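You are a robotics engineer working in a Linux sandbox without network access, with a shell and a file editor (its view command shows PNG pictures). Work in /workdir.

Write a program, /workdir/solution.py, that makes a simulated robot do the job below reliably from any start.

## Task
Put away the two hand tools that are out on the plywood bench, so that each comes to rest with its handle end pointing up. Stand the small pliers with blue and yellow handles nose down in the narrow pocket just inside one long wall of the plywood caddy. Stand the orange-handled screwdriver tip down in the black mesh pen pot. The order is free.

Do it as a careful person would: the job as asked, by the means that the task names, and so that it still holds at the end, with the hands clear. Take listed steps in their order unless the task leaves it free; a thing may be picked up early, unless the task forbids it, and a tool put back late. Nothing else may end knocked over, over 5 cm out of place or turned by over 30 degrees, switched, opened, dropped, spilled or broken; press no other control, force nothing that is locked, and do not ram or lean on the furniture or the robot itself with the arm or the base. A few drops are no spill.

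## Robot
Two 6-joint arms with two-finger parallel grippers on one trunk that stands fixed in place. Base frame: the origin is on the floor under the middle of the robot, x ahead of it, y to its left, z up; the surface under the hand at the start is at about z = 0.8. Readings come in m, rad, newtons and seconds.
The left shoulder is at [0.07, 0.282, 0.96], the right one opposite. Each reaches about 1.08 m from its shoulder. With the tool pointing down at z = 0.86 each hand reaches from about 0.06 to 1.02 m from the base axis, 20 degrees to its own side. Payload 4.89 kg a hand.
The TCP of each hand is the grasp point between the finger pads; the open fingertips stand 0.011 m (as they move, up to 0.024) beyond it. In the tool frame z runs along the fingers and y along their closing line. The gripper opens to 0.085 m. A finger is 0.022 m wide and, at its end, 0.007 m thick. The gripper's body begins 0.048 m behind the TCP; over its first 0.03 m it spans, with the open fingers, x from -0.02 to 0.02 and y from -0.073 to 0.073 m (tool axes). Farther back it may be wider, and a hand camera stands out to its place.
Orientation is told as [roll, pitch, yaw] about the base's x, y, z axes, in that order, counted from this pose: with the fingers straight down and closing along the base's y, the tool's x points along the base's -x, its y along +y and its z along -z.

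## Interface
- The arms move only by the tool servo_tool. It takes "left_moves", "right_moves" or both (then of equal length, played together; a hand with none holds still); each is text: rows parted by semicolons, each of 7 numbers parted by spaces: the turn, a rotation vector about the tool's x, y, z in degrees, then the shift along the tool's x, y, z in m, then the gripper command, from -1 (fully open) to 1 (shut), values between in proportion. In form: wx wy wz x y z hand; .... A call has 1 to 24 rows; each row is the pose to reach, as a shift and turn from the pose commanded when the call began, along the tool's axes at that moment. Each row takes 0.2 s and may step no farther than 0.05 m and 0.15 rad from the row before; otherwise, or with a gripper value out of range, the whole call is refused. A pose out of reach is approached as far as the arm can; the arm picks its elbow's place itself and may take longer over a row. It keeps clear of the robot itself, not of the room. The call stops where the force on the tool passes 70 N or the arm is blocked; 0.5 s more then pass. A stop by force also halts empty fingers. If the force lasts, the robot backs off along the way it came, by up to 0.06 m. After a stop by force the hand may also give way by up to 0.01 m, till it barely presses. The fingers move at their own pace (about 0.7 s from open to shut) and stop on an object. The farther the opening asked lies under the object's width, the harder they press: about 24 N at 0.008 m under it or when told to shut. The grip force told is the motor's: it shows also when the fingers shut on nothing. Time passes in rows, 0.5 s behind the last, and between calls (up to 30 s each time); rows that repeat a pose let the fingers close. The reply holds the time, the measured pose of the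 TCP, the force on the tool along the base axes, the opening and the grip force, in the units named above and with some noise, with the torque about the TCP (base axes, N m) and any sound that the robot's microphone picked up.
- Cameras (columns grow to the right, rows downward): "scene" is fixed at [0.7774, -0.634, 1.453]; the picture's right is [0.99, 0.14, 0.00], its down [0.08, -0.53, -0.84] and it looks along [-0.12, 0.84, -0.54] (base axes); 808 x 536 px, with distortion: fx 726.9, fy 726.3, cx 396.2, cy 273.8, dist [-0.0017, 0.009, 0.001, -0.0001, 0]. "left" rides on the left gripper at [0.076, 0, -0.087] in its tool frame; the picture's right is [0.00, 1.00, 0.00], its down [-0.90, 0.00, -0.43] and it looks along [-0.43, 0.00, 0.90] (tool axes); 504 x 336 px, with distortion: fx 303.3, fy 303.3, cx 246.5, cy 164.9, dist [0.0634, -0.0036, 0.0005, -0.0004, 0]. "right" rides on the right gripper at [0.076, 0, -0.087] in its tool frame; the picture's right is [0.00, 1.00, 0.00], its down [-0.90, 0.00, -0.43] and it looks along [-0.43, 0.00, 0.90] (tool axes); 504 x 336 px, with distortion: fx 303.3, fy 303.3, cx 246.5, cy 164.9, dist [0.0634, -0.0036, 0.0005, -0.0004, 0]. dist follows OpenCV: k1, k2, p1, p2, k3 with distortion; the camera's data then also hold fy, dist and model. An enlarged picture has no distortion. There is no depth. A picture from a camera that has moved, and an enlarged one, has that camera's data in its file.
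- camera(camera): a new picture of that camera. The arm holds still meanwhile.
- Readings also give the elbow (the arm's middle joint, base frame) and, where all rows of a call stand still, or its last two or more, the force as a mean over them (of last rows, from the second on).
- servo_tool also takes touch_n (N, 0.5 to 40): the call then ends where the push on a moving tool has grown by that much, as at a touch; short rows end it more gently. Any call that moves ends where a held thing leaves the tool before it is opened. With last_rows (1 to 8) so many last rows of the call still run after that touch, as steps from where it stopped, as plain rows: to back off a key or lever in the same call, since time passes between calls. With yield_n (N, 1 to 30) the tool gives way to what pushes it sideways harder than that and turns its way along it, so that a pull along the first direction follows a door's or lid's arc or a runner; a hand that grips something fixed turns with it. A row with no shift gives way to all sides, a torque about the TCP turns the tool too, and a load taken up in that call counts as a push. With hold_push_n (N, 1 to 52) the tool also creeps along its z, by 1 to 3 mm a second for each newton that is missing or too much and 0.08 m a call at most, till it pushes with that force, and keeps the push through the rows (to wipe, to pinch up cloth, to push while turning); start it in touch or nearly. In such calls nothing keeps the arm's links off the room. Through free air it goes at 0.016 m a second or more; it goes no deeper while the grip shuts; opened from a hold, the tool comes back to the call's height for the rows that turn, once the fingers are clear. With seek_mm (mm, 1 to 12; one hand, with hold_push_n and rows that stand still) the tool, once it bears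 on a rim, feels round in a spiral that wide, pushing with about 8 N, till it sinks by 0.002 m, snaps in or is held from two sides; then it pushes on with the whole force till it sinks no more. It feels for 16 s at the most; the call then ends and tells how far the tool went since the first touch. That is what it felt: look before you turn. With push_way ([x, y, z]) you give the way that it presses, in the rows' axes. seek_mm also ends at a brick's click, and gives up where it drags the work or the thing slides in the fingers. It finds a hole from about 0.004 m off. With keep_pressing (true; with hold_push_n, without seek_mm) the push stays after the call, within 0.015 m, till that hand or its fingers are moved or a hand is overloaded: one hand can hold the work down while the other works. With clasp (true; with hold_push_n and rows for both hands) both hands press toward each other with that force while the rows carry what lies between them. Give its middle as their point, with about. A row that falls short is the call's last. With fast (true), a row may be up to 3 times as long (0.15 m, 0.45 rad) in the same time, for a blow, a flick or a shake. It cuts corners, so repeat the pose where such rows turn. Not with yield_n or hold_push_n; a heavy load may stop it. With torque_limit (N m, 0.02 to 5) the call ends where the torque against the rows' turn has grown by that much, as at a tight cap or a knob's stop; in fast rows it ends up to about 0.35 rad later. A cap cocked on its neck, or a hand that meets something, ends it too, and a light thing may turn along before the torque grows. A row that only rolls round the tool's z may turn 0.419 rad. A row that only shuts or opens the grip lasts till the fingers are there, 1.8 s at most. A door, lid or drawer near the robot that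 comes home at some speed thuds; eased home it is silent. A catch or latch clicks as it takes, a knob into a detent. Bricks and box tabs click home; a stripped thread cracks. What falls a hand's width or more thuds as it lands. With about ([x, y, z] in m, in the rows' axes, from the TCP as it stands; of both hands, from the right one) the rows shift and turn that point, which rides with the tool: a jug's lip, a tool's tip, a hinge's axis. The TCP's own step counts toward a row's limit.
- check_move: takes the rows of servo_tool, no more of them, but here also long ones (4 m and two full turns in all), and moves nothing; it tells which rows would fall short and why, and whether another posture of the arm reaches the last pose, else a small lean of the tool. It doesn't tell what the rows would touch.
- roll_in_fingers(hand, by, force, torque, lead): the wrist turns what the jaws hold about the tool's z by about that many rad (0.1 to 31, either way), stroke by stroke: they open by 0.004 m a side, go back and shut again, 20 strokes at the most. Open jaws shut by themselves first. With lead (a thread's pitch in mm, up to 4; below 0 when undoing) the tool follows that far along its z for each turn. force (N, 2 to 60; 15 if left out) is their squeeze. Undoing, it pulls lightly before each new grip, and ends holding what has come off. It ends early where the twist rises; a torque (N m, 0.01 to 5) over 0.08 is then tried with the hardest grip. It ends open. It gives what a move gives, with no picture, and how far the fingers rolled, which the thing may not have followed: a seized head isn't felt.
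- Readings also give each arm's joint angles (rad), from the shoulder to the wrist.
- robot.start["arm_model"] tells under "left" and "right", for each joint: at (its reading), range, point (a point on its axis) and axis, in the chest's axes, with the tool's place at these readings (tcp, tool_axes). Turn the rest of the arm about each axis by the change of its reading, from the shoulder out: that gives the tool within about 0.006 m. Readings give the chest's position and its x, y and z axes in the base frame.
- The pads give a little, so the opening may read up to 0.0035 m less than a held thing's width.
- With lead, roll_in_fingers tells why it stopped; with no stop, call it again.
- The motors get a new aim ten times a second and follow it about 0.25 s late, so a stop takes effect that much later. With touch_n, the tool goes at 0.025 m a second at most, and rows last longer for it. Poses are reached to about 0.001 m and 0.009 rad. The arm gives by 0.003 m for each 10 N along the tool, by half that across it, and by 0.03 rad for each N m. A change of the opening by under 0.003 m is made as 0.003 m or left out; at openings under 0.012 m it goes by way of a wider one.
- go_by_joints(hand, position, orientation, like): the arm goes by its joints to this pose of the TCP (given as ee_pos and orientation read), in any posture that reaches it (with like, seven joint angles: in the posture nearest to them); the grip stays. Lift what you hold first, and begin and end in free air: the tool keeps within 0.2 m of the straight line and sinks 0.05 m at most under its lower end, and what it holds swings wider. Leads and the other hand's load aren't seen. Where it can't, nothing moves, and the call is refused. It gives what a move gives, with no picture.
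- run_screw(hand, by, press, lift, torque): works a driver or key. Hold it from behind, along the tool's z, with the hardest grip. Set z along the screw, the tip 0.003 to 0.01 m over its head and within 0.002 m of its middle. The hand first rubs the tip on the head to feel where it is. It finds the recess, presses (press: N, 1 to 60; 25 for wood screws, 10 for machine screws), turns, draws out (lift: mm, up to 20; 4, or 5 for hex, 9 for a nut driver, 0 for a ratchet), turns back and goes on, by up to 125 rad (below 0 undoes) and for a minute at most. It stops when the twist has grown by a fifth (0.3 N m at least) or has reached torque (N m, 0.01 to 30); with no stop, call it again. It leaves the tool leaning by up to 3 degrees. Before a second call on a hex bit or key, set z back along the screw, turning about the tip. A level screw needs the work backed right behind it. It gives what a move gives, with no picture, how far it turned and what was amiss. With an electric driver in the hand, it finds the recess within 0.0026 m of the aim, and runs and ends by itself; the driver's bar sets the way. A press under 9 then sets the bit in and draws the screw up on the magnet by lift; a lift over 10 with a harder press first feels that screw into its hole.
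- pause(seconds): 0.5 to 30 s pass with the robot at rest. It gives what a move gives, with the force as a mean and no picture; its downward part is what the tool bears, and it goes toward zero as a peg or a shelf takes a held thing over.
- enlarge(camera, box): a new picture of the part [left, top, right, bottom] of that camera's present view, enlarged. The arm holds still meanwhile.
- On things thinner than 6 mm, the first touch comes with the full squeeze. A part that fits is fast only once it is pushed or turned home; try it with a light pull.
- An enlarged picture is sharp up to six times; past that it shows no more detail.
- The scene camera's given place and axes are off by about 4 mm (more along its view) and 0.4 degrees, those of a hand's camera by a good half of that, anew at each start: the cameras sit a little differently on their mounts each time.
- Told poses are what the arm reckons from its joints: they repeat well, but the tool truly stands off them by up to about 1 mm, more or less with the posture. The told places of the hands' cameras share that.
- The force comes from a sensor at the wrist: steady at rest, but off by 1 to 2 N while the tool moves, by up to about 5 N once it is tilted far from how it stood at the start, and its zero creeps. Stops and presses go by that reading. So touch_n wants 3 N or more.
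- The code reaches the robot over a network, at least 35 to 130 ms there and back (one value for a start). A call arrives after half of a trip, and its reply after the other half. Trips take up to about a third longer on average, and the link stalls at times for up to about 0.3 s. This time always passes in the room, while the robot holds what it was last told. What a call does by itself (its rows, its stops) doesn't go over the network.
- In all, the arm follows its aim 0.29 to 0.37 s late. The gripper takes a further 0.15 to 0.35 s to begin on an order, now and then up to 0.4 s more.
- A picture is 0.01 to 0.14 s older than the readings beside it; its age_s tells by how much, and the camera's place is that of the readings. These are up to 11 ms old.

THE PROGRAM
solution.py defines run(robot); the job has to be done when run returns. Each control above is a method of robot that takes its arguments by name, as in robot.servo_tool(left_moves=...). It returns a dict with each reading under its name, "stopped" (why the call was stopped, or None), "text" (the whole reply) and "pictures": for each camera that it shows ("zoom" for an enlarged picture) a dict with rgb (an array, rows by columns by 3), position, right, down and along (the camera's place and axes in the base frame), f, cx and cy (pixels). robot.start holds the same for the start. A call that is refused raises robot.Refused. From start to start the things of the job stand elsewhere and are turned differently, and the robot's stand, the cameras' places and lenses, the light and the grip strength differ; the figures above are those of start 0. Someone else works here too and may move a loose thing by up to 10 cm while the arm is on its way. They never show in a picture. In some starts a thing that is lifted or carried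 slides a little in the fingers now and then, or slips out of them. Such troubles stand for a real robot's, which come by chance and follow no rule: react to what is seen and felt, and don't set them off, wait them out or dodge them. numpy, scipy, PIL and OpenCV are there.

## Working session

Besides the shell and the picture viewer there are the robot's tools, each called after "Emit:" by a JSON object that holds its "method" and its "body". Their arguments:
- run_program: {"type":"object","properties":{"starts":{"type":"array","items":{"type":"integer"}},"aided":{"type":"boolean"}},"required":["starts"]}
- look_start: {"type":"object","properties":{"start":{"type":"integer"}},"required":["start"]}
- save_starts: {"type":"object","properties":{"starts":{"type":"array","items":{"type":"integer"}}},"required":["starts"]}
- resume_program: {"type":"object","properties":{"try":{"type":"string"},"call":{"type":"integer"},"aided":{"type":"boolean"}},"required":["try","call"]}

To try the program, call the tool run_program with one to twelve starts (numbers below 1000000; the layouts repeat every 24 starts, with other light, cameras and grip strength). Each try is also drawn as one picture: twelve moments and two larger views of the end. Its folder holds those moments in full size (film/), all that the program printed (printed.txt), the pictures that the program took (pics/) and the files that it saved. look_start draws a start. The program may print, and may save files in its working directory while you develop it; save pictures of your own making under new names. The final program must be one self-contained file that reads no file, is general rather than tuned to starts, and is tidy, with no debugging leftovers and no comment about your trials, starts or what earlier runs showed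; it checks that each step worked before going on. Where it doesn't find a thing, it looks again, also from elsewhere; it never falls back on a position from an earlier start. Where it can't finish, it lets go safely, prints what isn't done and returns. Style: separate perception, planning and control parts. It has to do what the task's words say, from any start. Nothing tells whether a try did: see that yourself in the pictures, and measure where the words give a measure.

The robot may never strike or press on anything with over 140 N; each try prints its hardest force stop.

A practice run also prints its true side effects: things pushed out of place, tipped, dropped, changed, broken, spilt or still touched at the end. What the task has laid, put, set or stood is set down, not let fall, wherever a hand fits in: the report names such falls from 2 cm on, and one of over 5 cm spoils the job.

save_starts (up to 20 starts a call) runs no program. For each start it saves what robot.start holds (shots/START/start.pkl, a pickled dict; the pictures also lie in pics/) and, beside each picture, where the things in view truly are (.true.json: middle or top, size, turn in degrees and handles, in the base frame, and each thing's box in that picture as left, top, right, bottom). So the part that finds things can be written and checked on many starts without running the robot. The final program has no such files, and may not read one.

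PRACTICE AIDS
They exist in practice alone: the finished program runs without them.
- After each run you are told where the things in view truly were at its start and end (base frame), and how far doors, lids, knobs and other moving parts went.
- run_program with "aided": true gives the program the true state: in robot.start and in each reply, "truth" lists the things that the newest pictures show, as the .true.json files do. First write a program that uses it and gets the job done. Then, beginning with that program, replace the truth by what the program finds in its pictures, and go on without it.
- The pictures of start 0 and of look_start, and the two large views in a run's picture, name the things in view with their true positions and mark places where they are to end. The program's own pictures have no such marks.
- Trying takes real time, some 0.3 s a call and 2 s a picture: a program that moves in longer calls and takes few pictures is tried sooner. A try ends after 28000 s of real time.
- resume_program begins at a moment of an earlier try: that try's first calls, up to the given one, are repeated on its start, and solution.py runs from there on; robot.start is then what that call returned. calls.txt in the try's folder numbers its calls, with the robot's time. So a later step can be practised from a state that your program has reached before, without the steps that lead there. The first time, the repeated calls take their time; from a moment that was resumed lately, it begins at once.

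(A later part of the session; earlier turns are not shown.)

```bash
cd /workdir && cat src/d_control.py
```

```text
# ======================================================================================
# Control
# ======================================================================================

class Setback(Exception):
    """A step did not work out; the job goes on from a fresh look at the bench."""


class Body:
    """The robot's readings, moves and pictures."""

    ROWS, SETTLING_ROWS = 22, 2

    def __init__(self, robot):
        self.robot, self.readings = robot, robot.start
        self.arms = {hand: Arm(robot.start, hand) for hand in HANDS}
        self.asked_opening = dict.fromkeys(HANDS, FULL_OPENING)
        self.bench_colours = {}

    def pose(self, hand):
        return read_pose(self.readings, hand)

    def opening(self, hand):
        return self.readings[hand + "_opening"]

    def is_holding(self, hand):
        return self.asked_opening[hand] == 0 and self.opening(hand) > 0.0015

    def spheres(self, hand):
        arm = self.arms[hand]
        centres, radii, _ = arm.spheres(arm.posture(self.readings), hand_spheres(self.opening(hand)))
        return np.c_[centres[0], radii]

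    def view(self, camera):
        view = View(self.robot.camera(camera=camera)["pictures"][camera], self.bench_colours.get(camera))
        self.bench_colours[camera] = view.bench_colour
        return view.behind(np.vstack([self.spheres(hand) for hand in HANDS]))

    def views(self, first):
        """Those of all cameras, beginning with that of one hand."""
        return [self.view(camera) for camera in (first, *(hand for hand in HANDS if hand != first), "scene")]

    def send(self, hand, poses, **options):
        """One call that takes the hand through the poses. Returns why it was stopped, if it was."""
        steps = inverse(self.pose(hand)) @ poses
        rows = np.c_[rotation_vector(steps) / DEG, steps[:, :3, 3],
                     np.full(len(steps), 1 - 2 * self.asked_opening[hand] / FULL_OPENING)]
        text = ";".join(" ".join(f"{value:.5f}" for value in row) for row in rows)
        try:
            self.readings = self.robot.servo_tool(**{hand + "_moves": text}, **options)
        except self.robot.Refused as refusal:
            raise Setback(f"the {hand} hand's move was refused: {refusal}") from refusal
        if "blocked" in (self.readings["stopped"] or ""):
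            raise Setback(f"the {hand} arm ran into something")
        return self.readings["stopped"]

    def follow(self, hand, path, step=0.03, **options):
        """Take the hand along a path, by at most step a row. Returns why it was stopped, if it was."""
        path = np.concatenate([self.pose(hand)[None], path])
        distance, angle = gap_between(path[:-1], path[1:])
        progress = np.r_[0, np.cumsum(np.maximum(distance / step, angle / min(0.12, 12 * step)) + 1e-6)]
        poses = []
        for goal in np.linspace(0, progress[-1], int(np.ceil(progress[-1])) + 1)[1:]:
            i = min(np.searchsorted(progress, goal, "right"), len(path) - 1)
            poses.append(between(path[i - 1], path[i], (goal - progress[i - 1]) / (progress[i] - progress[i - 1])))
        for first in range(0, len(poses), self.ROWS):
            rows = poses[first:first + self.ROWS]
            stopped = self.send(hand, np.array(rows + rows[-1:] * self.SETTLING_ROWS), **options)
            if stopped:
                return stopped
            distance, angle = gap_between(self.pose(hand), rows[-1])
            if distance > 0.008 or angle > 0.05:
                return "it fell short of its goal"
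        return None

    def move(self, hand, path, step=0.03, **options):
        """Like follow, for a move that has to get through."""
        stopped = self.follow(hand, path, step, **options)
        if stopped:
            raise Setback(f"the {hand} hand's move ended early: {stopped}")

    def wait(self, seconds):
        self.readings = self.robot.pause(seconds=seconds)

    def set_opening(self, hand, opening):
        self.asked_opening[hand] = opening
        self.send(hand, self.pose(hand)[None])


class Job:
    """Puts the tools away, looking before and after each step."""

    ROUNDS, ATTEMPTS = 30, 12

    def __init__(self, robot):
        self.body = Body(robot)
        self.poses = {}         # where each thing was last known to be
        self.seen = set()       # the things that the last survey showed
        self.set_in = set()     # the tools that were last let go on the floor of their home
        self.grips = {}         # of the hands that hold a tool
        self.bench, self.wall = None, shift(2 * X)
        self.tried = {tool: [] for tool in TOOLS}

    def space(self, hand, without=None):
        obstacles = [moved_spheres(pose, thing.spheres) for thing, pose in self.poses.items() if thing is not without]
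        obstacles += [swollen(self.body.spheres(other), 0.02) for other in HANDS if other != hand]
        return Space(self.body.arms[hand], obstacles + ([self.bench.clutter] if self.bench else []), self.wall)

    def is_home(self, tool):
        return {tool, tool.home} <= self.seen and stands_in_home(tool, self.poses[tool], self.poses[tool.home])

    # Looking round

    def take_up(self, hand, viewpoint):
        """Bring an empty hand to a viewpoint and open it; by feel, where the way is not known to be clear."""
        body = self.body
        start, goal = body.pose(hand), viewing_pose(body.arms[hand], viewpoint)
        if max(gap_between(start, goal)) > 0.02:
            path, is_clear = plan_route(self.space(hand), start, goal, hand_spheres(body.opening(hand)))
            body.move(hand, path, **({} if is_clear else {"touch_n": 6}))
        if body.asked_opening[hand] < FULL_OPENING:
            body.set_opening(hand, FULL_OPENING)

    def look_from(self, viewpoint):
        for hand in HANDS:
            self.take_up(hand, viewpoint)
        return [self.body.view(hand) for hand in HANDS]

    def survey(self, thorough):
        """Find the tools, their homes and the clutter: from all viewpoints, or from as few as leave no doubt."""
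        views = self.look_from(VIEWPOINTS[0])
        scene = self.body.view("scene")
        for viewpoint in VIEWPOINTS[1:]:
            views += self.look_from(viewpoint)
            fits = find_all(views + [scene])
            found = {thing: fit.pose for thing, fit in fits.items()}
            self.poses.update(found)
            if are_convincing(fits) and not thorough:
                break
        self.seen, self.bench = set(found), BenchMap(views, found)
        if CADDY in found:
            self.wall = found[CADDY] @ shift(CADDY_X[1] * X)
        for hand in HANDS:
            self.take_up(hand, VIEWPOINTS[0])

    # Taking a tool

    def choose_pick(self, tool, grips, targets):
        spaces, starts = {hand: self.space(hand, tool) for hand in HANDS}, {hand: self.body.pose(hand) for hand in HANDS}
        return plan_pick(spaces, starts, self.poses[tool], grips, targets, self.tried[tool])

    def look_before_gripping(self, hand, tool, tolerance):
        """Update where the tool and the things round it are. Returns the tool's pose, by this hand's camera if it can."""
        own, *others = self.body.views(first=hand)
        for thing, pose in self.poses.items():
            if thing is not tool and (fit := find_moved(thing, pose, [own, *others])):
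                self.poses[thing] = fit.pose
        fit = find_again(tool, self.poses[tool], [own]) or find_again(tool, self.poses[tool], [own, *others])
        if fit is None or displacement(tool.spheres, self.poses[tool], fit.pose) > tolerance:
            raise Setback(f"the {tool.name} is not where it was seen before")
        self.poses[tool] = fit.pose
        return fit.pose

    def take(self, pick):
        """Go before the tool, put the fingers round it, grip it and lift it."""
        hand, grip, tool, body = pick.hand, pick.grip, pick.grip.tool, self.body
        self.poses[tool] = pick.pose
        self.tried[tool].append(pick)
        body.set_opening(hand, grip.opening)
        body.move(hand, pick.route)
        pose = self.look_before_gripping(hand, tool, 0.025)
        if pick_clearance(self.space(hand, tool), pose, grip) < -0.004:
            raise Setback(f"too little room round the {tool.name}")
        before, _, on, _ = pick_poses(pose, grip)
        body.move(hand, [before], 0.01)
        stopped = body.follow(hand, [on], 0.004, touch_n=5)
        if gap_between(body.pose(hand), on)[0] > (0.006 if is_upright(pose) else tool.depth):
            raise Setback(f"the hand did not get to the {tool.name}: {stopped}")
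        self.grips[hand] = replace(grip, held=inverse(body.pose(hand)) @ self.look_before_gripping(hand, tool, 0.015))
        body.set_opening(hand, 0)
        if not body.is_holding(hand) or abs(body.opening(hand) - grip.width) > 0.005:
            body.set_opening(hand, grip.opening)
            raise Setback(f"the fingers did not close on the {tool.name} as planned")
        del self.poses[tool]
        self.seen.discard(tool)
        self.set_in.discard(tool)
        self.lift(hand)

    def lift(self, hand):
        """Upward, and along the load if it stands, until it hangs free."""
        grip = self.grips[hand]
        pose = self.body.pose(hand) @ grip.held
        poses = shift(np.arange(0.03, 0.16, 0.01)[:, None] * unit(Z + is_upright(pose) * pose[:3, 2])) @ self.body.pose(hand)
        free = self.space(hand).clearance(poses, grip.spheres())
        in_pot = POT in self.poses and np.linalg.norm(pose[:2, 3] - self.poses[POT][:2, 3]) < POT_RADIUS
        is_out = (poses @ grip.held)[:, 2, 3] > BENCH_Z + in_pot * (POT_HEIGHT + 0.01)
        self.body.move(hand, poses[[np.argmax((free > 0.001) & is_out)]], 0.01)

    # Putting it in

    def look_at_load(self, hand, views):
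        """Update how the load sits in the fingers. Returns its pose."""
        grip, hand_pose = self.grips[hand], self.body.pose(hand)
        fit = find_in_hand(grip.tool, hand_pose, grip.held, views) if self.body.is_holding(hand) else None
        if fit is None:
            raise Setback(f"the {grip.tool.name} is no longer held as it was gripped")
        grip.held = inverse(hand_pose) @ fit.pose
        return fit.pose

    def look_before_lowering(self, hand):
        """Update where the load and its home are. Returns the load's pose.

        The pocket leaves the pliers only 2 mm a side, so one camera measures both and its own error cancels.
        """
        tool = self.grips[hand].tool
        views = [self.body.view(hand)] if tool is PLIERS else self.body.views(first=hand)
        pose = self.look_at_load(hand, views)
        views = [view.behind(moved_spheres(pose, tool.spheres)) for view in views]
        fit = find_pocket(self.poses[CADDY], views[0]) if tool is PLIERS else find_moved(POT, self.poses[POT], views)
        if fit is None:
            raise Setback(f"the {tool.home.name} is not in sight")
        self.poses[tool.home] = fit.pose
        return pose

    def carry(self, hand, targets):
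        """Bring the load above the best of the targets. Returns that one's number."""
        number, path = plan_carry(self.space(hand), self.body.pose(hand), self.grips[hand], targets)
        if path is None:
            raise Setback(f"no clear way to carry the {self.grips[hand].tool.name}")
        self.body.move(hand, path)
        return number

    def insert(self, hand):
        """Line the load up above its home and lower it in stages until it stands on the floor there."""
        body, grip, tool = self.body, self.grips[hand], self.grips[hand].tool
        self.look_at_load(hand, [body.view(hand)])
        stage, number = 0, self.carry(hand, seats(tool, self.poses[tool.home]))
        for _ in range(14):
            pose = self.look_before_lowering(hand)
            targets = seats(tool, self.poses[tool.home])
            seat, heights = targets.poses[number], targets.heights
            goal, height = grip.hand_at(seat), pose[2, 3] - seat[2, 3]
            error = displacement(tool.spheres, pose, shift(height * Z) @ seat)
            if error > 0.03 or self.space(hand).path_clearance(np.array([body.pose(hand), goal]), hand_spheres(grip.width)) < -0.002:
                if stage:
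                    self.lift(hand)
                stage, number = 0, self.carry(hand, targets)
                continue
            stage += error < tool.play * (2 - stage)
            touched = body.follow(hand, shift(np.outer([height, heights[stage]], Z)) @ goal, 0.0015 if stage == 2 else 0.005, touch_n=3.5)
            if not body.is_holding(hand):
                raise Setback(f"the {tool.name} left the fingers")
            left_to_go = body.pose(hand)[2, 3] - goal[2, 3]
            if left_to_go < -heights[2]:
                return
            if touched:
                stage = int(left_to_go < heights[1])
                body.move(hand, [shift(0.008 * Z) @ body.pose(hand)], 0.005)
        raise Setback(f"the {tool.name} would not go into the {tool.home.name}")

    def release(self, hand):
        """Let the load settle, open a little and draw back."""
        self.body.wait(1.0)
        grip, pose = self.grips.pop(hand), self.body.pose(hand)
        back = plan_stretch(self.space(hand), pose, [way_back(grip.tool, pose)], -0.012)
        self.poses[grip.tool] = pose @ grip.held
        self.body.set_opening(hand, max(self.body.opening(hand), grip.width) + grip.tool.release)
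        self.body.move(hand, [back], 0.01)

    def carry_aside(self, hand):
        self.carry(hand, spare_places(self.grips[hand].tool, self.bench))

    def lower(self, hand):
        """Straight down until the load or the fingers touch."""
        pose = self.body.pose(hand)
        self.body.follow(hand, [plan_stretch(self.space(hand), pose, [(BENCH_Z - pose[2, 3]) * Z], -0.012)], 0.003, touch_n=3.5)

    # The whole job

    def put_away(self, tool):
        """Returns whether there was a grip for that."""
        pick = self.choose_pick(tool, handle_grips(tool, self.poses[tool]), seats(tool, self.poses[tool.home]))
        if pick:
            self.take(pick)
            self.insert(pick.hand)
            self.set_in.add(tool)
            self.release(pick.hand)
        return bool(pick)

    def lay_ready(self, tool):
        """Lay the tool down where it is easier to take. Returns whether there was a grip for that."""
        grips = [*handle_grips(tool, self.poses[tool]), *narrow_grips(tool, self.poses[tool])]
        pick = self.choose_pick(tool, grips, spare_places(tool, self.bench))
        if pick:
            self.take(pick)
            self.carry_aside(pick.hand)
            self.lower(pick.hand)
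            self.release(pick.hand)
        return bool(pick)

    def advance(self, tools):
        """Make one step with the first tool that can be taken. Returns whether there was one."""
        return any(self.put_away(tool) or not self.is_home(tool) and self.lay_ready(tool)
                   for tool in tools if {tool, tool.home} <= self.seen)

    def recover(self, hand):
        """Set down what the hand holds, and draw it out from among the things."""
        for step in (self.lift, self.carry_aside, self.lower, self.release):
            self.body.wait(1.0)
            if not self.body.is_holding(hand):
                break
            with contextlib.suppress(Setback):
                step(hand)
        self.grips.pop(hand, None)
        pose = self.body.pose(hand)
        if pose[2, 3] < BENCH_Z + 0.13:
            steps = 0.05 * unit([Z - pose[:3, 2], -pose[:3, 2], Z])
            with contextlib.suppress(Setback):
                self.body.move(hand, [plan_stretch(self.space(hand), pose, steps, 0.005)], 0.01)

    def do(self):
        """Work until both tools have been set in and are seen there, or until nothing more can be done."""
        idle_rounds = 0
        for rounds_left in reversed(range(self.ROUNDS)):
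            try:
                self.survey(thorough=idle_rounds > 0)
                tools = [tool for tool in TOOLS if not (tool in self.set_in and self.is_home(tool)) and len(self.tried[tool]) < self.ATTEMPTS]
                if not tools or not rounds_left or idle_rounds == 2:
                    return
                idle_rounds += not self.advance(tools)
            except Setback as setback:
                print(setback)
                for hand in HANDS:
                    self.recover(hand)


def run(robot):
    job = Job(robot)
    job.do()
    for tool in TOOLS:
        print(f"{'Done' if job.is_home(tool) else 'NOT done'}: the {tool.name} in the {tool.home.name}.")
```

```bash
cd /workdir && cat src/c_planning.py
```

```text
# ======================================================================================
# Planning
# ======================================================================================

FULL_OPENING, FINGER_WIDTH, FINGER_THICKNESS = 0.085, 0.022, 0.007


def fingertip_reach(opening):
    """How far the fingertips stand beyond the TCP."""
    return float(np.interp(opening, [0, 0.03, 0.05, 0.07, 0.085], [0.024, 0.0235, 0.0213, 0.0168, 0.011]))


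def hand_spheres(opening):
    """Spheres in the tool frame that cover the fingers, the gripper's body and the camera."""
    half, tip = opening / 2, fingertip_reach(opening)
    rows = [along([(0, 0, -0.092, 0.041), (0, 0, -0.15, 0.041)], 0.02),
            along([(0.035, 0, -0.125, 0.012), (0.075, 0, -0.107, 0.012)], 0.02),
            [(0.083, 0, -0.102, 0.026), (-0.038, 0, -0.095, 0.022), (-0.038, 0, -0.118, 0.022)]]
    for s in (-1, 1):
        pad = lattice([-0.007, 0, 0.007], [s * (half + 0.0035)], [tip - 0.004])
        back = lattice([-0.005, 0.005], [s * (half + 0.0065)], tip - np.array([0.013, 0.022, 0.031]))
        rows += [with_radius(pad, 0.0042), with_radius(back, 0.007)]
        for x in (-0.007, 0.007):
            rows += [along([(x, s * (half + 0.018), tip - 0.047, 0.014), (x, s * 0.056, tip - 0.1, 0.014)], 0.018),
                     along([(x, s * (half + 0.012), tip - 0.05, 0.013), (x, s * 0.015, -0.066, 0.014)], 0.02)[1:]]
    return np.vstack(rows)


class Arm:
    """Kinematics of one arm, in the posture family that it starts in."""

    def __init__(self, start, hand):
        self.hand, model = hand, start["arm_model"][hand]
        self.joints = [i for i, (low, high) in enumerate(model["range"]) if low < high]
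        chest = make_pose(np.transpose(start["chest axes"]), start["chest position"])
        self.at = np.array(model["at"])[self.joints]
        self.limits = np.array(model["range"])[self.joints] + [0.015, -0.015]
        self.limits[2, 0], self.limits[4] = 0.1, (0.5, 2.64)    # neither a stretched elbow nor a folded wrist
        self.points = transform(chest, np.array(model["point"])[self.joints])
        self.axes = unit(np.array(model["axis"])[self.joints] @ chest[:3, :3].T)
        self.home = inverse(self.link_poses(self.posture(start))[-1][0]) @ read_pose(start, hand)
        _, shoulder, elbow, wrist1, wrist2, flange = self.points
        self.wrist = wrist2 + self.axes[4] * dot(flange - wrist2, self.axes[4])
        inward = self.axes[1] * dot(shoulder - elbow, self.axes[1])
        links = [(1, shoulder, elbow + inward, 0.062), (2, elbow, wrist1, 0.062),
                 (3, wrist1 - 0.015 * unit(wrist2 - wrist1), wrist2, 0.046),
                 (4, wrist2 - 0.015 * unit(self.wrist - wrist2), self.wrist, 0.046),
                 (4, self.wrist + 0.015 * unit(self.wrist - flange), flange, 0.044)]
        self.links = [(joint, with_radius(along([a, b], 0.04), radius)) for joint, a, b, radius in links]

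    def posture(self, readings):
        return np.array(readings[self.hand + "_joint angles"])[None, self.joints]

    def link_poses(self, q):
        """For postures (N, 6), each link's displacement from the model's posture."""
        poses, total = [], np.eye(4)
        for axis, point, angle in zip(self.axes, self.points, (q - self.at).T):
            total = total @ shift(point) @ turn(axis, angle) @ shift(-point)
            poses.append(total)
        return poses

    def tool_poses(self, q):
        return self.link_poses(q)[-1] @ self.home

    def spheres(self, q, carried):
        """Centres (N, M, 3) and radii of the spheres that cover the arm and of those that its tool frame
        carries, and the joint that moves each."""
        poses, links = self.link_poses(q), self.links + [(5, moved_spheres(self.home, carried))]
        centres = np.concatenate([transform(poses[joint], rows[:, :3]) for joint, rows in links], axis=1)
        radii = np.concatenate([rows[:, 3] for _, rows in links])
        return centres, radii, np.concatenate([np.full(len(rows), joint) for joint, rows in links])

    def slack(self, q):
        """How far each joint is from the ends of its range; below 0 for a pose out of reach."""
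        return np.minimum(q - self.limits[:, 0], self.limits[:, 1] - q)

    def postures(self, poses):
        """Joint angles (N, 6) for tool poses (N, 4, 4)."""
        base, shoulder, elbow, wrist1 = self.points[:4]
        lift, bend, roll = self.axes[1], self.axes[4], self.axes[5]
        moved = poses @ inverse(self.home)
        wrist = transform(moved, self.wrist[None])[:, 0]

        def plane_angle(point):
            reach = point - base
            offset = dot(self.wrist - base, lift) / np.hypot(reach[..., 0], reach[..., 1])
            return np.arctan2(reach[..., 1], reach[..., 0]) + np.arccos(np.clip(offset, -1, 1))

        def in_plane(v):
            return v - lift * dot(v, lift)[..., None]

        pan = plane_angle(wrist) - plane_angle(self.wrist)
        unpanned = shift(base) @ turn(Z, -pan) @ shift(-base) @ moved
        wrist, new_roll = transform(unpanned, self.wrist[None])[:, 0], unpanned[:, :3, :3] @ roll
        new_bend = unit(np.cross(lift, new_roll)) * np.sign(dot(bend, np.cross(lift, roll)))
        pitch = signed_angle(bend, new_bend, lift)
        pitched = rotation_of(pitch[:, None] * lift)
        upper, fore = in_plane(elbow - shoulder), in_plane(wrist1 - elbow)
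        goal = in_plane(wrist - pitched @ (self.wrist - wrist1) - shoulder)
        cosine = (dot(goal, goal) - upper @ upper - fore @ fore) / (2 * np.linalg.norm(upper) * np.linalg.norm(fore))
        start_fold = signed_angle(upper, fore, lift)
        fold = np.sign(start_fold) * np.arccos(np.clip(cosine, -1, 1)) - start_fold
        rise = signed_angle(upper + rotation_of(fold[:, None] * lift) @ fore, goal, lift)
        q = self.at + np.c_[pan * self.axes[0, 2], rise, fold, (pitch - rise - fold) * dot(self.axes[3], lift),
                            signed_angle(pitched @ roll, new_roll, new_bend),
                            -signed_angle(bend, np.einsum("nij,ni->nj", unpanned[:, :3, :3], new_bend), roll)]
        middle = self.limits.mean(axis=1)
        return (q - middle + np.pi) % (2 * np.pi) - np.pi + middle


class Space:
    """What one arm has to keep clear of: the bench, the wall with its shelf, things, and the rest of the robot."""

    FAR, BULKY = 0.03, 0.02
    FLAT_THINGS, WALL_FITTINGS, STAND_FRONT, BENCH_END, LINK_MARGIN = 0.015, 0.03, 0.2, -0.82, 0.012
    SHELF_DEPTH, SHELF_END, SHELF_Z = 0.25, 0.2, 1.22

    def __init__(self, arm, obstacles, wall):
        """obstacles: arrays of spheres. wall: a pose on the wall's face behind the pocket, with x into the wall."""
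        self.arm, self.wall = arm, wall
        self.obstacles = [(cKDTree(s[:, :3]), s[:, 3]) for s in obstacles if len(s)]

    def beside(self, spheres):
        """The same space with one more obstacle."""
        space = Space(self.arm, [spheres], self.wall)
        space.obstacles += self.obstacles
        return space

    def distance(self, centres, radii):
        """Free distance, FAR at the most, round each of the spheres (N, M, 3), apart from the bench."""
        radii = np.broadcast_to(radii, centres.shape[:2])
        into_wall, along_wall, _ = np.moveaxis(transform(inverse(self.wall), centres), -1, 0)
        outside = np.array([-into_wall - self.SHELF_DEPTH, self.SHELF_END - along_wall, self.SHELF_Z - centres[..., 2]])
        shelf = np.linalg.norm(np.maximum(outside, 0), axis=0) + np.minimum(outside.max(axis=0), 0)
        stand = np.maximum(centres[..., 0] - self.STAND_FRONT, centres[..., 2] - BENCH_Z)
        free = np.minimum(np.minimum.reduce([-into_wall - self.WALL_FITTINGS, along_wall - self.BENCH_END, shelf, stand]) - radii, self.FAR)
        for tree, sizes in self.obstacles:
            reach = radii + sizes.max() + self.FAR
            near = np.all((centres > tree.mins - reach[..., None]) & (centres < tree.maxes + reach[..., None]), axis=-1)
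            if near.any():
                apart, nearest = tree.query(centres[near], distance_upper_bound=reach[near].max())
                free[near] = np.minimum(free[near], apart - radii[near] - np.r_[sizes, 0][nearest])
        return free

    def gaps(self, q, carried, landing=False):
        """Free distance round each sphere of the arm and of what it carries, for postures (N, 6).
        When landing, the fingers and their load are meant to come down to the bench."""
        centres, radii, joint = self.arm.spheres(q, carried)
        radii = radii + self.LINK_MARGIN * (joint < 5)
        bulky, inner = radii > self.BULKY, joint <= 2
        above = centres[..., 2] - radii - BENCH_Z
        above = np.where(bulky, above - self.FLAT_THINGS, 3 * above + 0.015 if landing else above)
        outer = bulky & (joint == 5)
        own = np.linalg.norm(centres[:, outer, None] - centres[:, None, inner], axis=-1) - radii[outer, None] - radii[inner]
        return np.hstack([np.minimum(self.distance(centres, radii), above), own.min(axis=2)])

    def clearance(self, poses, carried):
        """Least free distance at each of the tool poses (..., 4, 4) of a landing; -inf where out of reach."""
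        q = self.arm.postures(poses.reshape(-1, 4, 4))
        usable = self.arm.slack(q).min(axis=1) > 0
        free = np.full(len(q), -np.inf)
        if usable.any():
            free[usable] = self.gaps(q[usable], carried, landing=True).min(axis=1)
        return free.reshape(poses.shape[:-2])

    def path_clearance(self, paths, carried):
        """Least free distance along short paths (..., N, 4, 4); -inf where the joints would have to jump."""
        q = self.arm.postures(paths.reshape(-1, 4, 4)).reshape(paths.shape[:-2] + (6,))
        return np.where(np.ptp(q, axis=-2).max(axis=-1) < 1.5, self.clearance(paths, carried).min(axis=-1), -np.inf)


def plan_route(space, a, b, carried):
    """A path of tool poses from a to b, and whether it is clear: a line of postures, bent away from the obstacles."""
    arm, knots, levers = space.arm, 8, [0.7, 0.7, 0.5, 0.3, 0.3, 0.15]
    ends = arm.postures(np.array([a, b]))
    first_gaps, last_gaps = space.gaps(ends, carried)
    low, high = np.tile(arm.limits.T + [[0.02], [-0.02]], knots - 2)
    coarse, fine = (np.maximum(1 - np.abs(np.linspace(0, knots - 1, count)[:, None] - np.arange(knots)), 0) for count in (43, 127))
    strides = np.kron(np.diff(np.eye(knots), axis=0), np.diag(levers))

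    def corners(inner):
        return np.vstack([ends[0], inner.reshape(-1, 6), ends[1]])

    def shortfall(q, wanted, growth):
        """What the gaps along paths (..., N, 6) lack. Near the ends they need only grow from what they are there."""
        t = np.linspace(0, 1, q.shape[-2])[:, None]
        wanted = np.minimum(np.minimum(first_gaps + growth * t, last_gaps + growth * (1 - t)), wanted)
        return np.maximum(wanted - space.gaps(q.reshape(-1, 6), carried).reshape(q.shape[:-1] + (-1,)), 0)

    def closeness(q):
        return 8 * np.linalg.norm(shortfall(q, space.FAR, 0.1), axis=-1)

    def residuals(inner):
        return np.r_[closeness(coarse @ corners(inner)), strides @ corners(inner).ravel()]

    def slopes(inner):
        nudged = closeness(coarse @ corners(inner) + 1e-3 * np.eye(7, 6)[:, None])
        rates = np.einsum("jn,nk->nkj", (nudged[:6] - nudged[6]) / 1e-3, coarse[:, 1:-1])
        return np.vstack([rates.reshape(len(coarse), -1), strides[:, 6:-6]])

    best, least, share = None, np.inf, np.linspace(0, 1, knots)[1:-1, None]
    line = arm.tool_poses((1 - share) * ends[0] + share * ends[1])
    for rise in (0.06, 0.14, 0.22):
        guess = np.clip(arm.postures(shift(rise * np.sqrt(np.sin(np.pi * share)) * Z) @ line).ravel(), low + 1e-3, high - 1e-3)
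        q = fine @ corners(least_squares(residuals, guess, slopes, (low, high), ftol=0.002, max_nfev=30).x)
        lack = shortfall(q, 0.017, 0.05).max()
        if lack < least:
            best, least = arm.tool_poses(q), lack
        if least < 0.003:
            break
    return best, least < 0.003


def plan_stretch(space, pose, steps, least):
    """The hand's pose as far along one of some straight steps as the arm and the gripper's body keep the least gap."""
    paths, hand = shift(np.array(steps)[:, None] * np.linspace(0, 1, 21)[:, None]) @ pose, hand_spheres(0)
    free = space.clearance(paths, hand[hand[:, 3] > space.BULKY])
    reach = np.cumprod(free >= min(free[0, 0] - 0.001, least), axis=1).sum(axis=1)
    return paths[reach.argmax(), reach.max() - 1]


def is_upright(pose):
    return pose[2, 2] > 0.5


@dataclass
class Grip:
    """A way to hold a tool: the fingers close across it, at a slant to its length."""
    tool: Tool
    held: np.ndarray    # the tool's pose in the hand's frame
    width: float        # between the closed fingers
    opening: float      # on the way in
    penalty: float

    def hand_at(self, tool_poses):
        return tool_poses @ inverse(self.held)

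    def spheres(self):
        """Those of the hand and of the tool in it."""
        return np.vstack([hand_spheres(self.width), moved_spheres(self.held, self.tool.spheres[::3])])


def slanted(slant, camera_side):
    """The hand's attitude in the tool's frame. slant is the angle between the fingers and the tool's length;
    the camera is toward the handle end (1) or toward the working end (-1)."""
    finger = np.array([np.sin(slant), 0, -np.cos(slant)])
    side = camera_side * np.array([np.cos(slant), 0, np.sin(slant)])
    return make_pose(np.c_[side, np.cross(finger, side), finger])


def held_at(point, attitude, bite, width):
    """The tool's pose in a hand whose fingertips reach by bite beyond a point of the tool."""
    return inverse(shift(point) @ attitude @ shift((bite - fingertip_reach(width)) * Z))


def handle_grip(tool, pose, slant, height, camera_side, play, penalty):
    bite = 0.009 if tool is PLIERS else 0.012
    if not is_upright(pose):
        # Above the bench only the pads' lower corners meet the tool, so these are put at the wanted height.
        half, sine, cosine = FINGER_WIDTH / 2, np.sin(slant), np.cos(slant)
        bite = min(bite, (tool.depth - half * abs(cosine)) / sine)
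        height -= np.sign(cosine) * max(half / sine - bite / abs(cosine), 0) / 2
    return Grip(tool, held_at(height * Z, slanted(slant, camera_side), bite, tool.width), tool.width, tool.width + play, penalty)


def handle_grips(tool, pose):
    """The grips that are firm enough to put the tool away with."""
    if tool is SCREWDRIVER:
        options = [(slant, height, side, abs(slant - 65) / 30 + abs(height - 0.15) * 60 + 1.5 * (side < 0))
                   for slant in range(45, 110, 10) for height in (0.14, 0.155, 0.17) for side in (1, -1)]
    elif is_upright(pose):
        options = [(slant, 0.094, 1, abs(slant - 42) / 25) for slant in range(22, 75, 4)]
    else:
        options = [(slant, 0.086, 1, abs(slant - 68) / 20) for slant in range(43, 125, 5)]
    return [handle_grip(tool, pose, slant * DEG, height, side, play, penalty + 60 * (0.025 - play))
            for slant, height, side, penalty in options for play in (0.025, 0.013)]


def narrow_grips(tool, pose):
    """Grips on the thin parts of a tool. They need less room, and serve to get it out of a corner."""
    pose, own = like_poses(tool, pose)[0], cKDTree(tool.spheres[:, :3])
    for (*point, width), slant, roll, side in itertools.product(tool.thin_parts, range(30, 131, 20), range(-30, 31, 15), (1, -1)):
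        attitude, opening = turn(Z, roll * DEG) @ slanted(slant * DEG, side), width + 0.012
        across, apart, down = (pose @ attitude)[2, :3] * [FINGER_WIDTH / 2, opening / 2 + FINGER_THICKNESS, -1]
        room = transform(pose, np.array([point]))[0, 2] - BENCH_Z - abs(across) - abs(apart) - 0.001
        bite = min(0.008, room / max(down, 0.1))
        overlap = bite * np.sin(slant * DEG) + FINGER_WIDTH / 2 * abs(np.cos(slant * DEG))
        held, hand = held_at(point, attitude, bite, width), hand_spheres(opening)
        distance, nearest = own.query(transform(inverse(held), hand[:, :3]))
        if overlap > 0.001 and np.min(distance - tool.spheres[nearest, 3] - hand[:, 3]) > 0:
            penalty = 5 + abs(slant - 90) / 40 + abs(roll) / 30 + 300 * max(0.005 - overlap, 0) + 10 * (tool.length - point[2])
            yield Grip(tool, held, width, opening, penalty)


def like_poses(tool, pose):
    """The poses that look like this one, with x toward the sides that the fingers may point to."""
    downward = pose @ turn(Z, np.arctan2(-pose[2, 1], -pose[2, 0])) if tool is SCREWDRIVER else pose
    count = 2 if tool is PLIERS else 12
    poses = downward @ turn(Z, np.arange(count) * 2 * np.pi / count)
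    return poses if is_upright(pose) else poses[[poses[:, 2, 0].argmin()]]


def pick_poses(pose, grip):
    """The hand before the tool, half way, on it, and having lifted it."""
    on = grip.hand_at(pose)
    away = unit(-on[:3, 2] + (0 if is_upright(pose) else 1) * Z)
    return shift([0.055 * away, 0.025 * away, 0 * away, 0.03 * Z]) @ on


def pick_clearance(space, pose, grip):
    poses = pick_poses(pose, grip)
    return min(space.path_clearance(poses, hand_spheres(grip.opening)), space.clearance(poses[2], hand_spheres(grip.width)) + 0.002)


@dataclass
class Targets:
    """The poses at which a tool may be set down."""
    poses: np.ndarray
    penalties: np.ndarray
    heights: tuple      # above them: where the tool hangs clear, where it is looked at last, and where the search for the floor ends


def seats(tool, home):
    """The tool as it stands in its home."""
    if tool is PLIERS:
        # They lean a little along the pocket, away from the coiled lead.
        yaws = np.array([0, -3, 3]) * DEG
        poses = home @ shift([0, -0.003, CADDY_FLOOR]) @ turn(Z, yaws) @ turn(X, -5 * DEG)
        return Targets(poses, 30 * np.abs(yaws), (CADDY_HEIGHT + 0.01, 0.018, -0.007))
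    # The top-heavy screwdriver stays steep only if it already bears on the rim when it is let go.
    lean, overlap = 12 * DEG, 0.007
    foot = POT_INNER_RADIUS - 0.003 + overlap - (POT_HEIGHT - POT_FLOOR) * np.tan(lean)
    poses = shift(home[:3, 3]) @ turn(Z, np.arange(-180, 180, 12) * DEG) @ shift([foot, 0, POT_FLOOR]) @ turn(Y, lean)
    return Targets(poses, np.zeros(len(poses)), (POT_HEIGHT + 0.015, 0.06, -0.015))


def spare_places(tool, bench):
    """The tool lying just above a bare part of the bench and pointing away from the robot, as is best for taking it."""
    places = lattice(np.arange(0.5, 0.85, 0.07), np.arange(-0.21, 0.22, 0.07), [BENCH_Z + 0.012])
    lying = turn(Z, np.pi + np.array([-60, -30, 30, 60]) * DEG) @ tool.lying @ shift(-tool.length / 2 * Z)
    poses = (shift(places)[:, None] @ lying).reshape(-1, 4, 4)
    room = bench.room(transform(poses, tool.spheres[::5, :3])).min(axis=1)
    roomiest = np.argsort(-room)[:30]
    return Targets(poses[roomiest], 30 * np.maximum(0.1 - room[roomiest], 0), (0.03, 0.03, -0.03))


def way_back(tool, on):
    """The step of a hand that has let go of the tool at the poses on."""
    return 0.05 * unit((0.3 if tool is PLIERS else 0) * Z - on[..., :3, 2])


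def crowding(free):
    return np.where(free < 0, np.inf, 150 * np.maximum(0.015 - free, 0))


def strain(arm, poses):
    """A penalty for postures near the end of the arm's reach or of its joints' ranges."""
    slack = arm.slack(arm.postures(poses))
    return 3 * np.maximum(0.35 - slack[:, 2], 0) + 3 * np.maximum(0.25 - slack.min(axis=1), 0) + np.maximum(0.8 - slack[:, 4], 0)


def entries(grip, targets):
    return grip.hand_at(shift(targets.heights[0] * Z) @ targets.poses)


def place_costs(space, grip, targets):
    """For each target, the cost of lowering the tool to it and of letting go."""
    above, on = entries(grip, targets), grip.hand_at(targets.poses)
    paths = np.stack([above, (above + on) / 2, on, shift(way_back(grip.tool, on)) @ on], axis=1)
    free = np.minimum(space.path_clearance(paths, hand_spheres(grip.width + grip.tool.release)) + 0.002,
                      space.clearance(above, grip.spheres()))
    return crowding(free) + strain(space.arm, above) + targets.penalties


def prudent_place_costs(space, grip, targets):
    """The same with a penalty where the tool could not be placed if it sat a little askew in the fingers."""
    costs = place_costs(space, grip, targets)
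    if np.isfinite(costs).any():
        for angle in (-3 * DEG, 3 * DEG):
            costs += 3 * np.isinf(place_costs(space, replace(grip, held=turn(Y, angle) @ grip.held), targets))
    return costs


def travel_costs(arm, start, goals):
    return 0.4 * np.abs(arm.postures(goals) - arm.postures(start[None])).max(axis=1)


def plan_carry(space, start, grip, targets):
    """The number of the best target for a held tool and the path to above it, or (None, None)."""
    above = entries(grip, targets)
    costs = place_costs(space, grip, targets) + travel_costs(space.arm, start, above)
    for number in np.argsort(costs)[:min(4, np.isfinite(costs).sum())]:
        path, is_clear = plan_route(space, start, above[number], grip.spheres())
        if is_clear:
            return number, path
    return None, None


@dataclass
class Pick:
    hand: str
    pose: np.ndarray    # of the tool, in the one of its like-looking poses that the grip refers to
    grip: Grip
    cost: float
    route: np.ndarray = None

    def is_like(self, other):
        distance, angle = gap_between(self.grip.hand_at(self.pose), other.grip.hand_at(other.pose))
        return self.hand == other.hand and distance < 0.012 and angle < 8 * DEG


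def plan_pick(spaces, starts, pose, grips, targets, tried):
    """The best hand and grip to take a tool with and bring it to one of the targets, or None.
    Picks like those already tried come last."""
    picks = []
    for (hand, space), grip in itertools.product(spaces.items(), grips):
        onward = None
        for variant in like_poses(grip.tool, pose):
            free, poses = pick_clearance(space, variant, grip), pick_poses(variant, grip)
            if free > 0.001:
                onward = prudent_place_costs(space, grip, targets) if onward is None else onward
                going = np.min(onward + travel_costs(space.arm, poses[-1], entries(grip, targets)))
                pick = Pick(hand, variant, grip, going + grip.penalty + crowding(free) + strain(space.arm, poses).max())
                pick.cost += 3 * sum(map(pick.is_like, tried))
                picks += [pick] if np.isfinite(pick.cost) else []
    for pick in sorted(picks, key=lambda pick: pick.cost)[:6]:
        space = spaces[pick.hand].beside(moved_spheres(pose, pick.grip.tool.spheres))
        pick.route, is_clear = plan_route(space, starts[pick.hand], pick_poses(pick.pose, pick.grip)[0], hand_spheres(pick.grip.opening))
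        if is_clear:
            return pick
    return None


# For the left hand: where its camera stands, what it looks at, and about which way its picture's rows grow.
# The right hand is its mirror image. The first is where the hands wait: high up at their own side.
VIEWPOINTS = [((0.36, 0.42, 1.25), (0.75, 0.0, 0.85), Z), ((0.58, 0.24, 1.22), (0.76, 0.06, 0.8), X + Z),
              ((0.45, 0.3, 1.25), (0.52, 0.14, 0.8), X + Z)]


def viewing_pose(arm, viewpoint):
    place, point, rows = np.array(viewpoint) * [1, np.sign(arm.points[0, 1]), 1]
    ahead = unit(point - place)
    right = unit(np.cross(rows, ahead))
    return make_pose(np.c_[right, np.cross(ahead, right), ahead], place) @ inverse(HAND_CAMERA)
```

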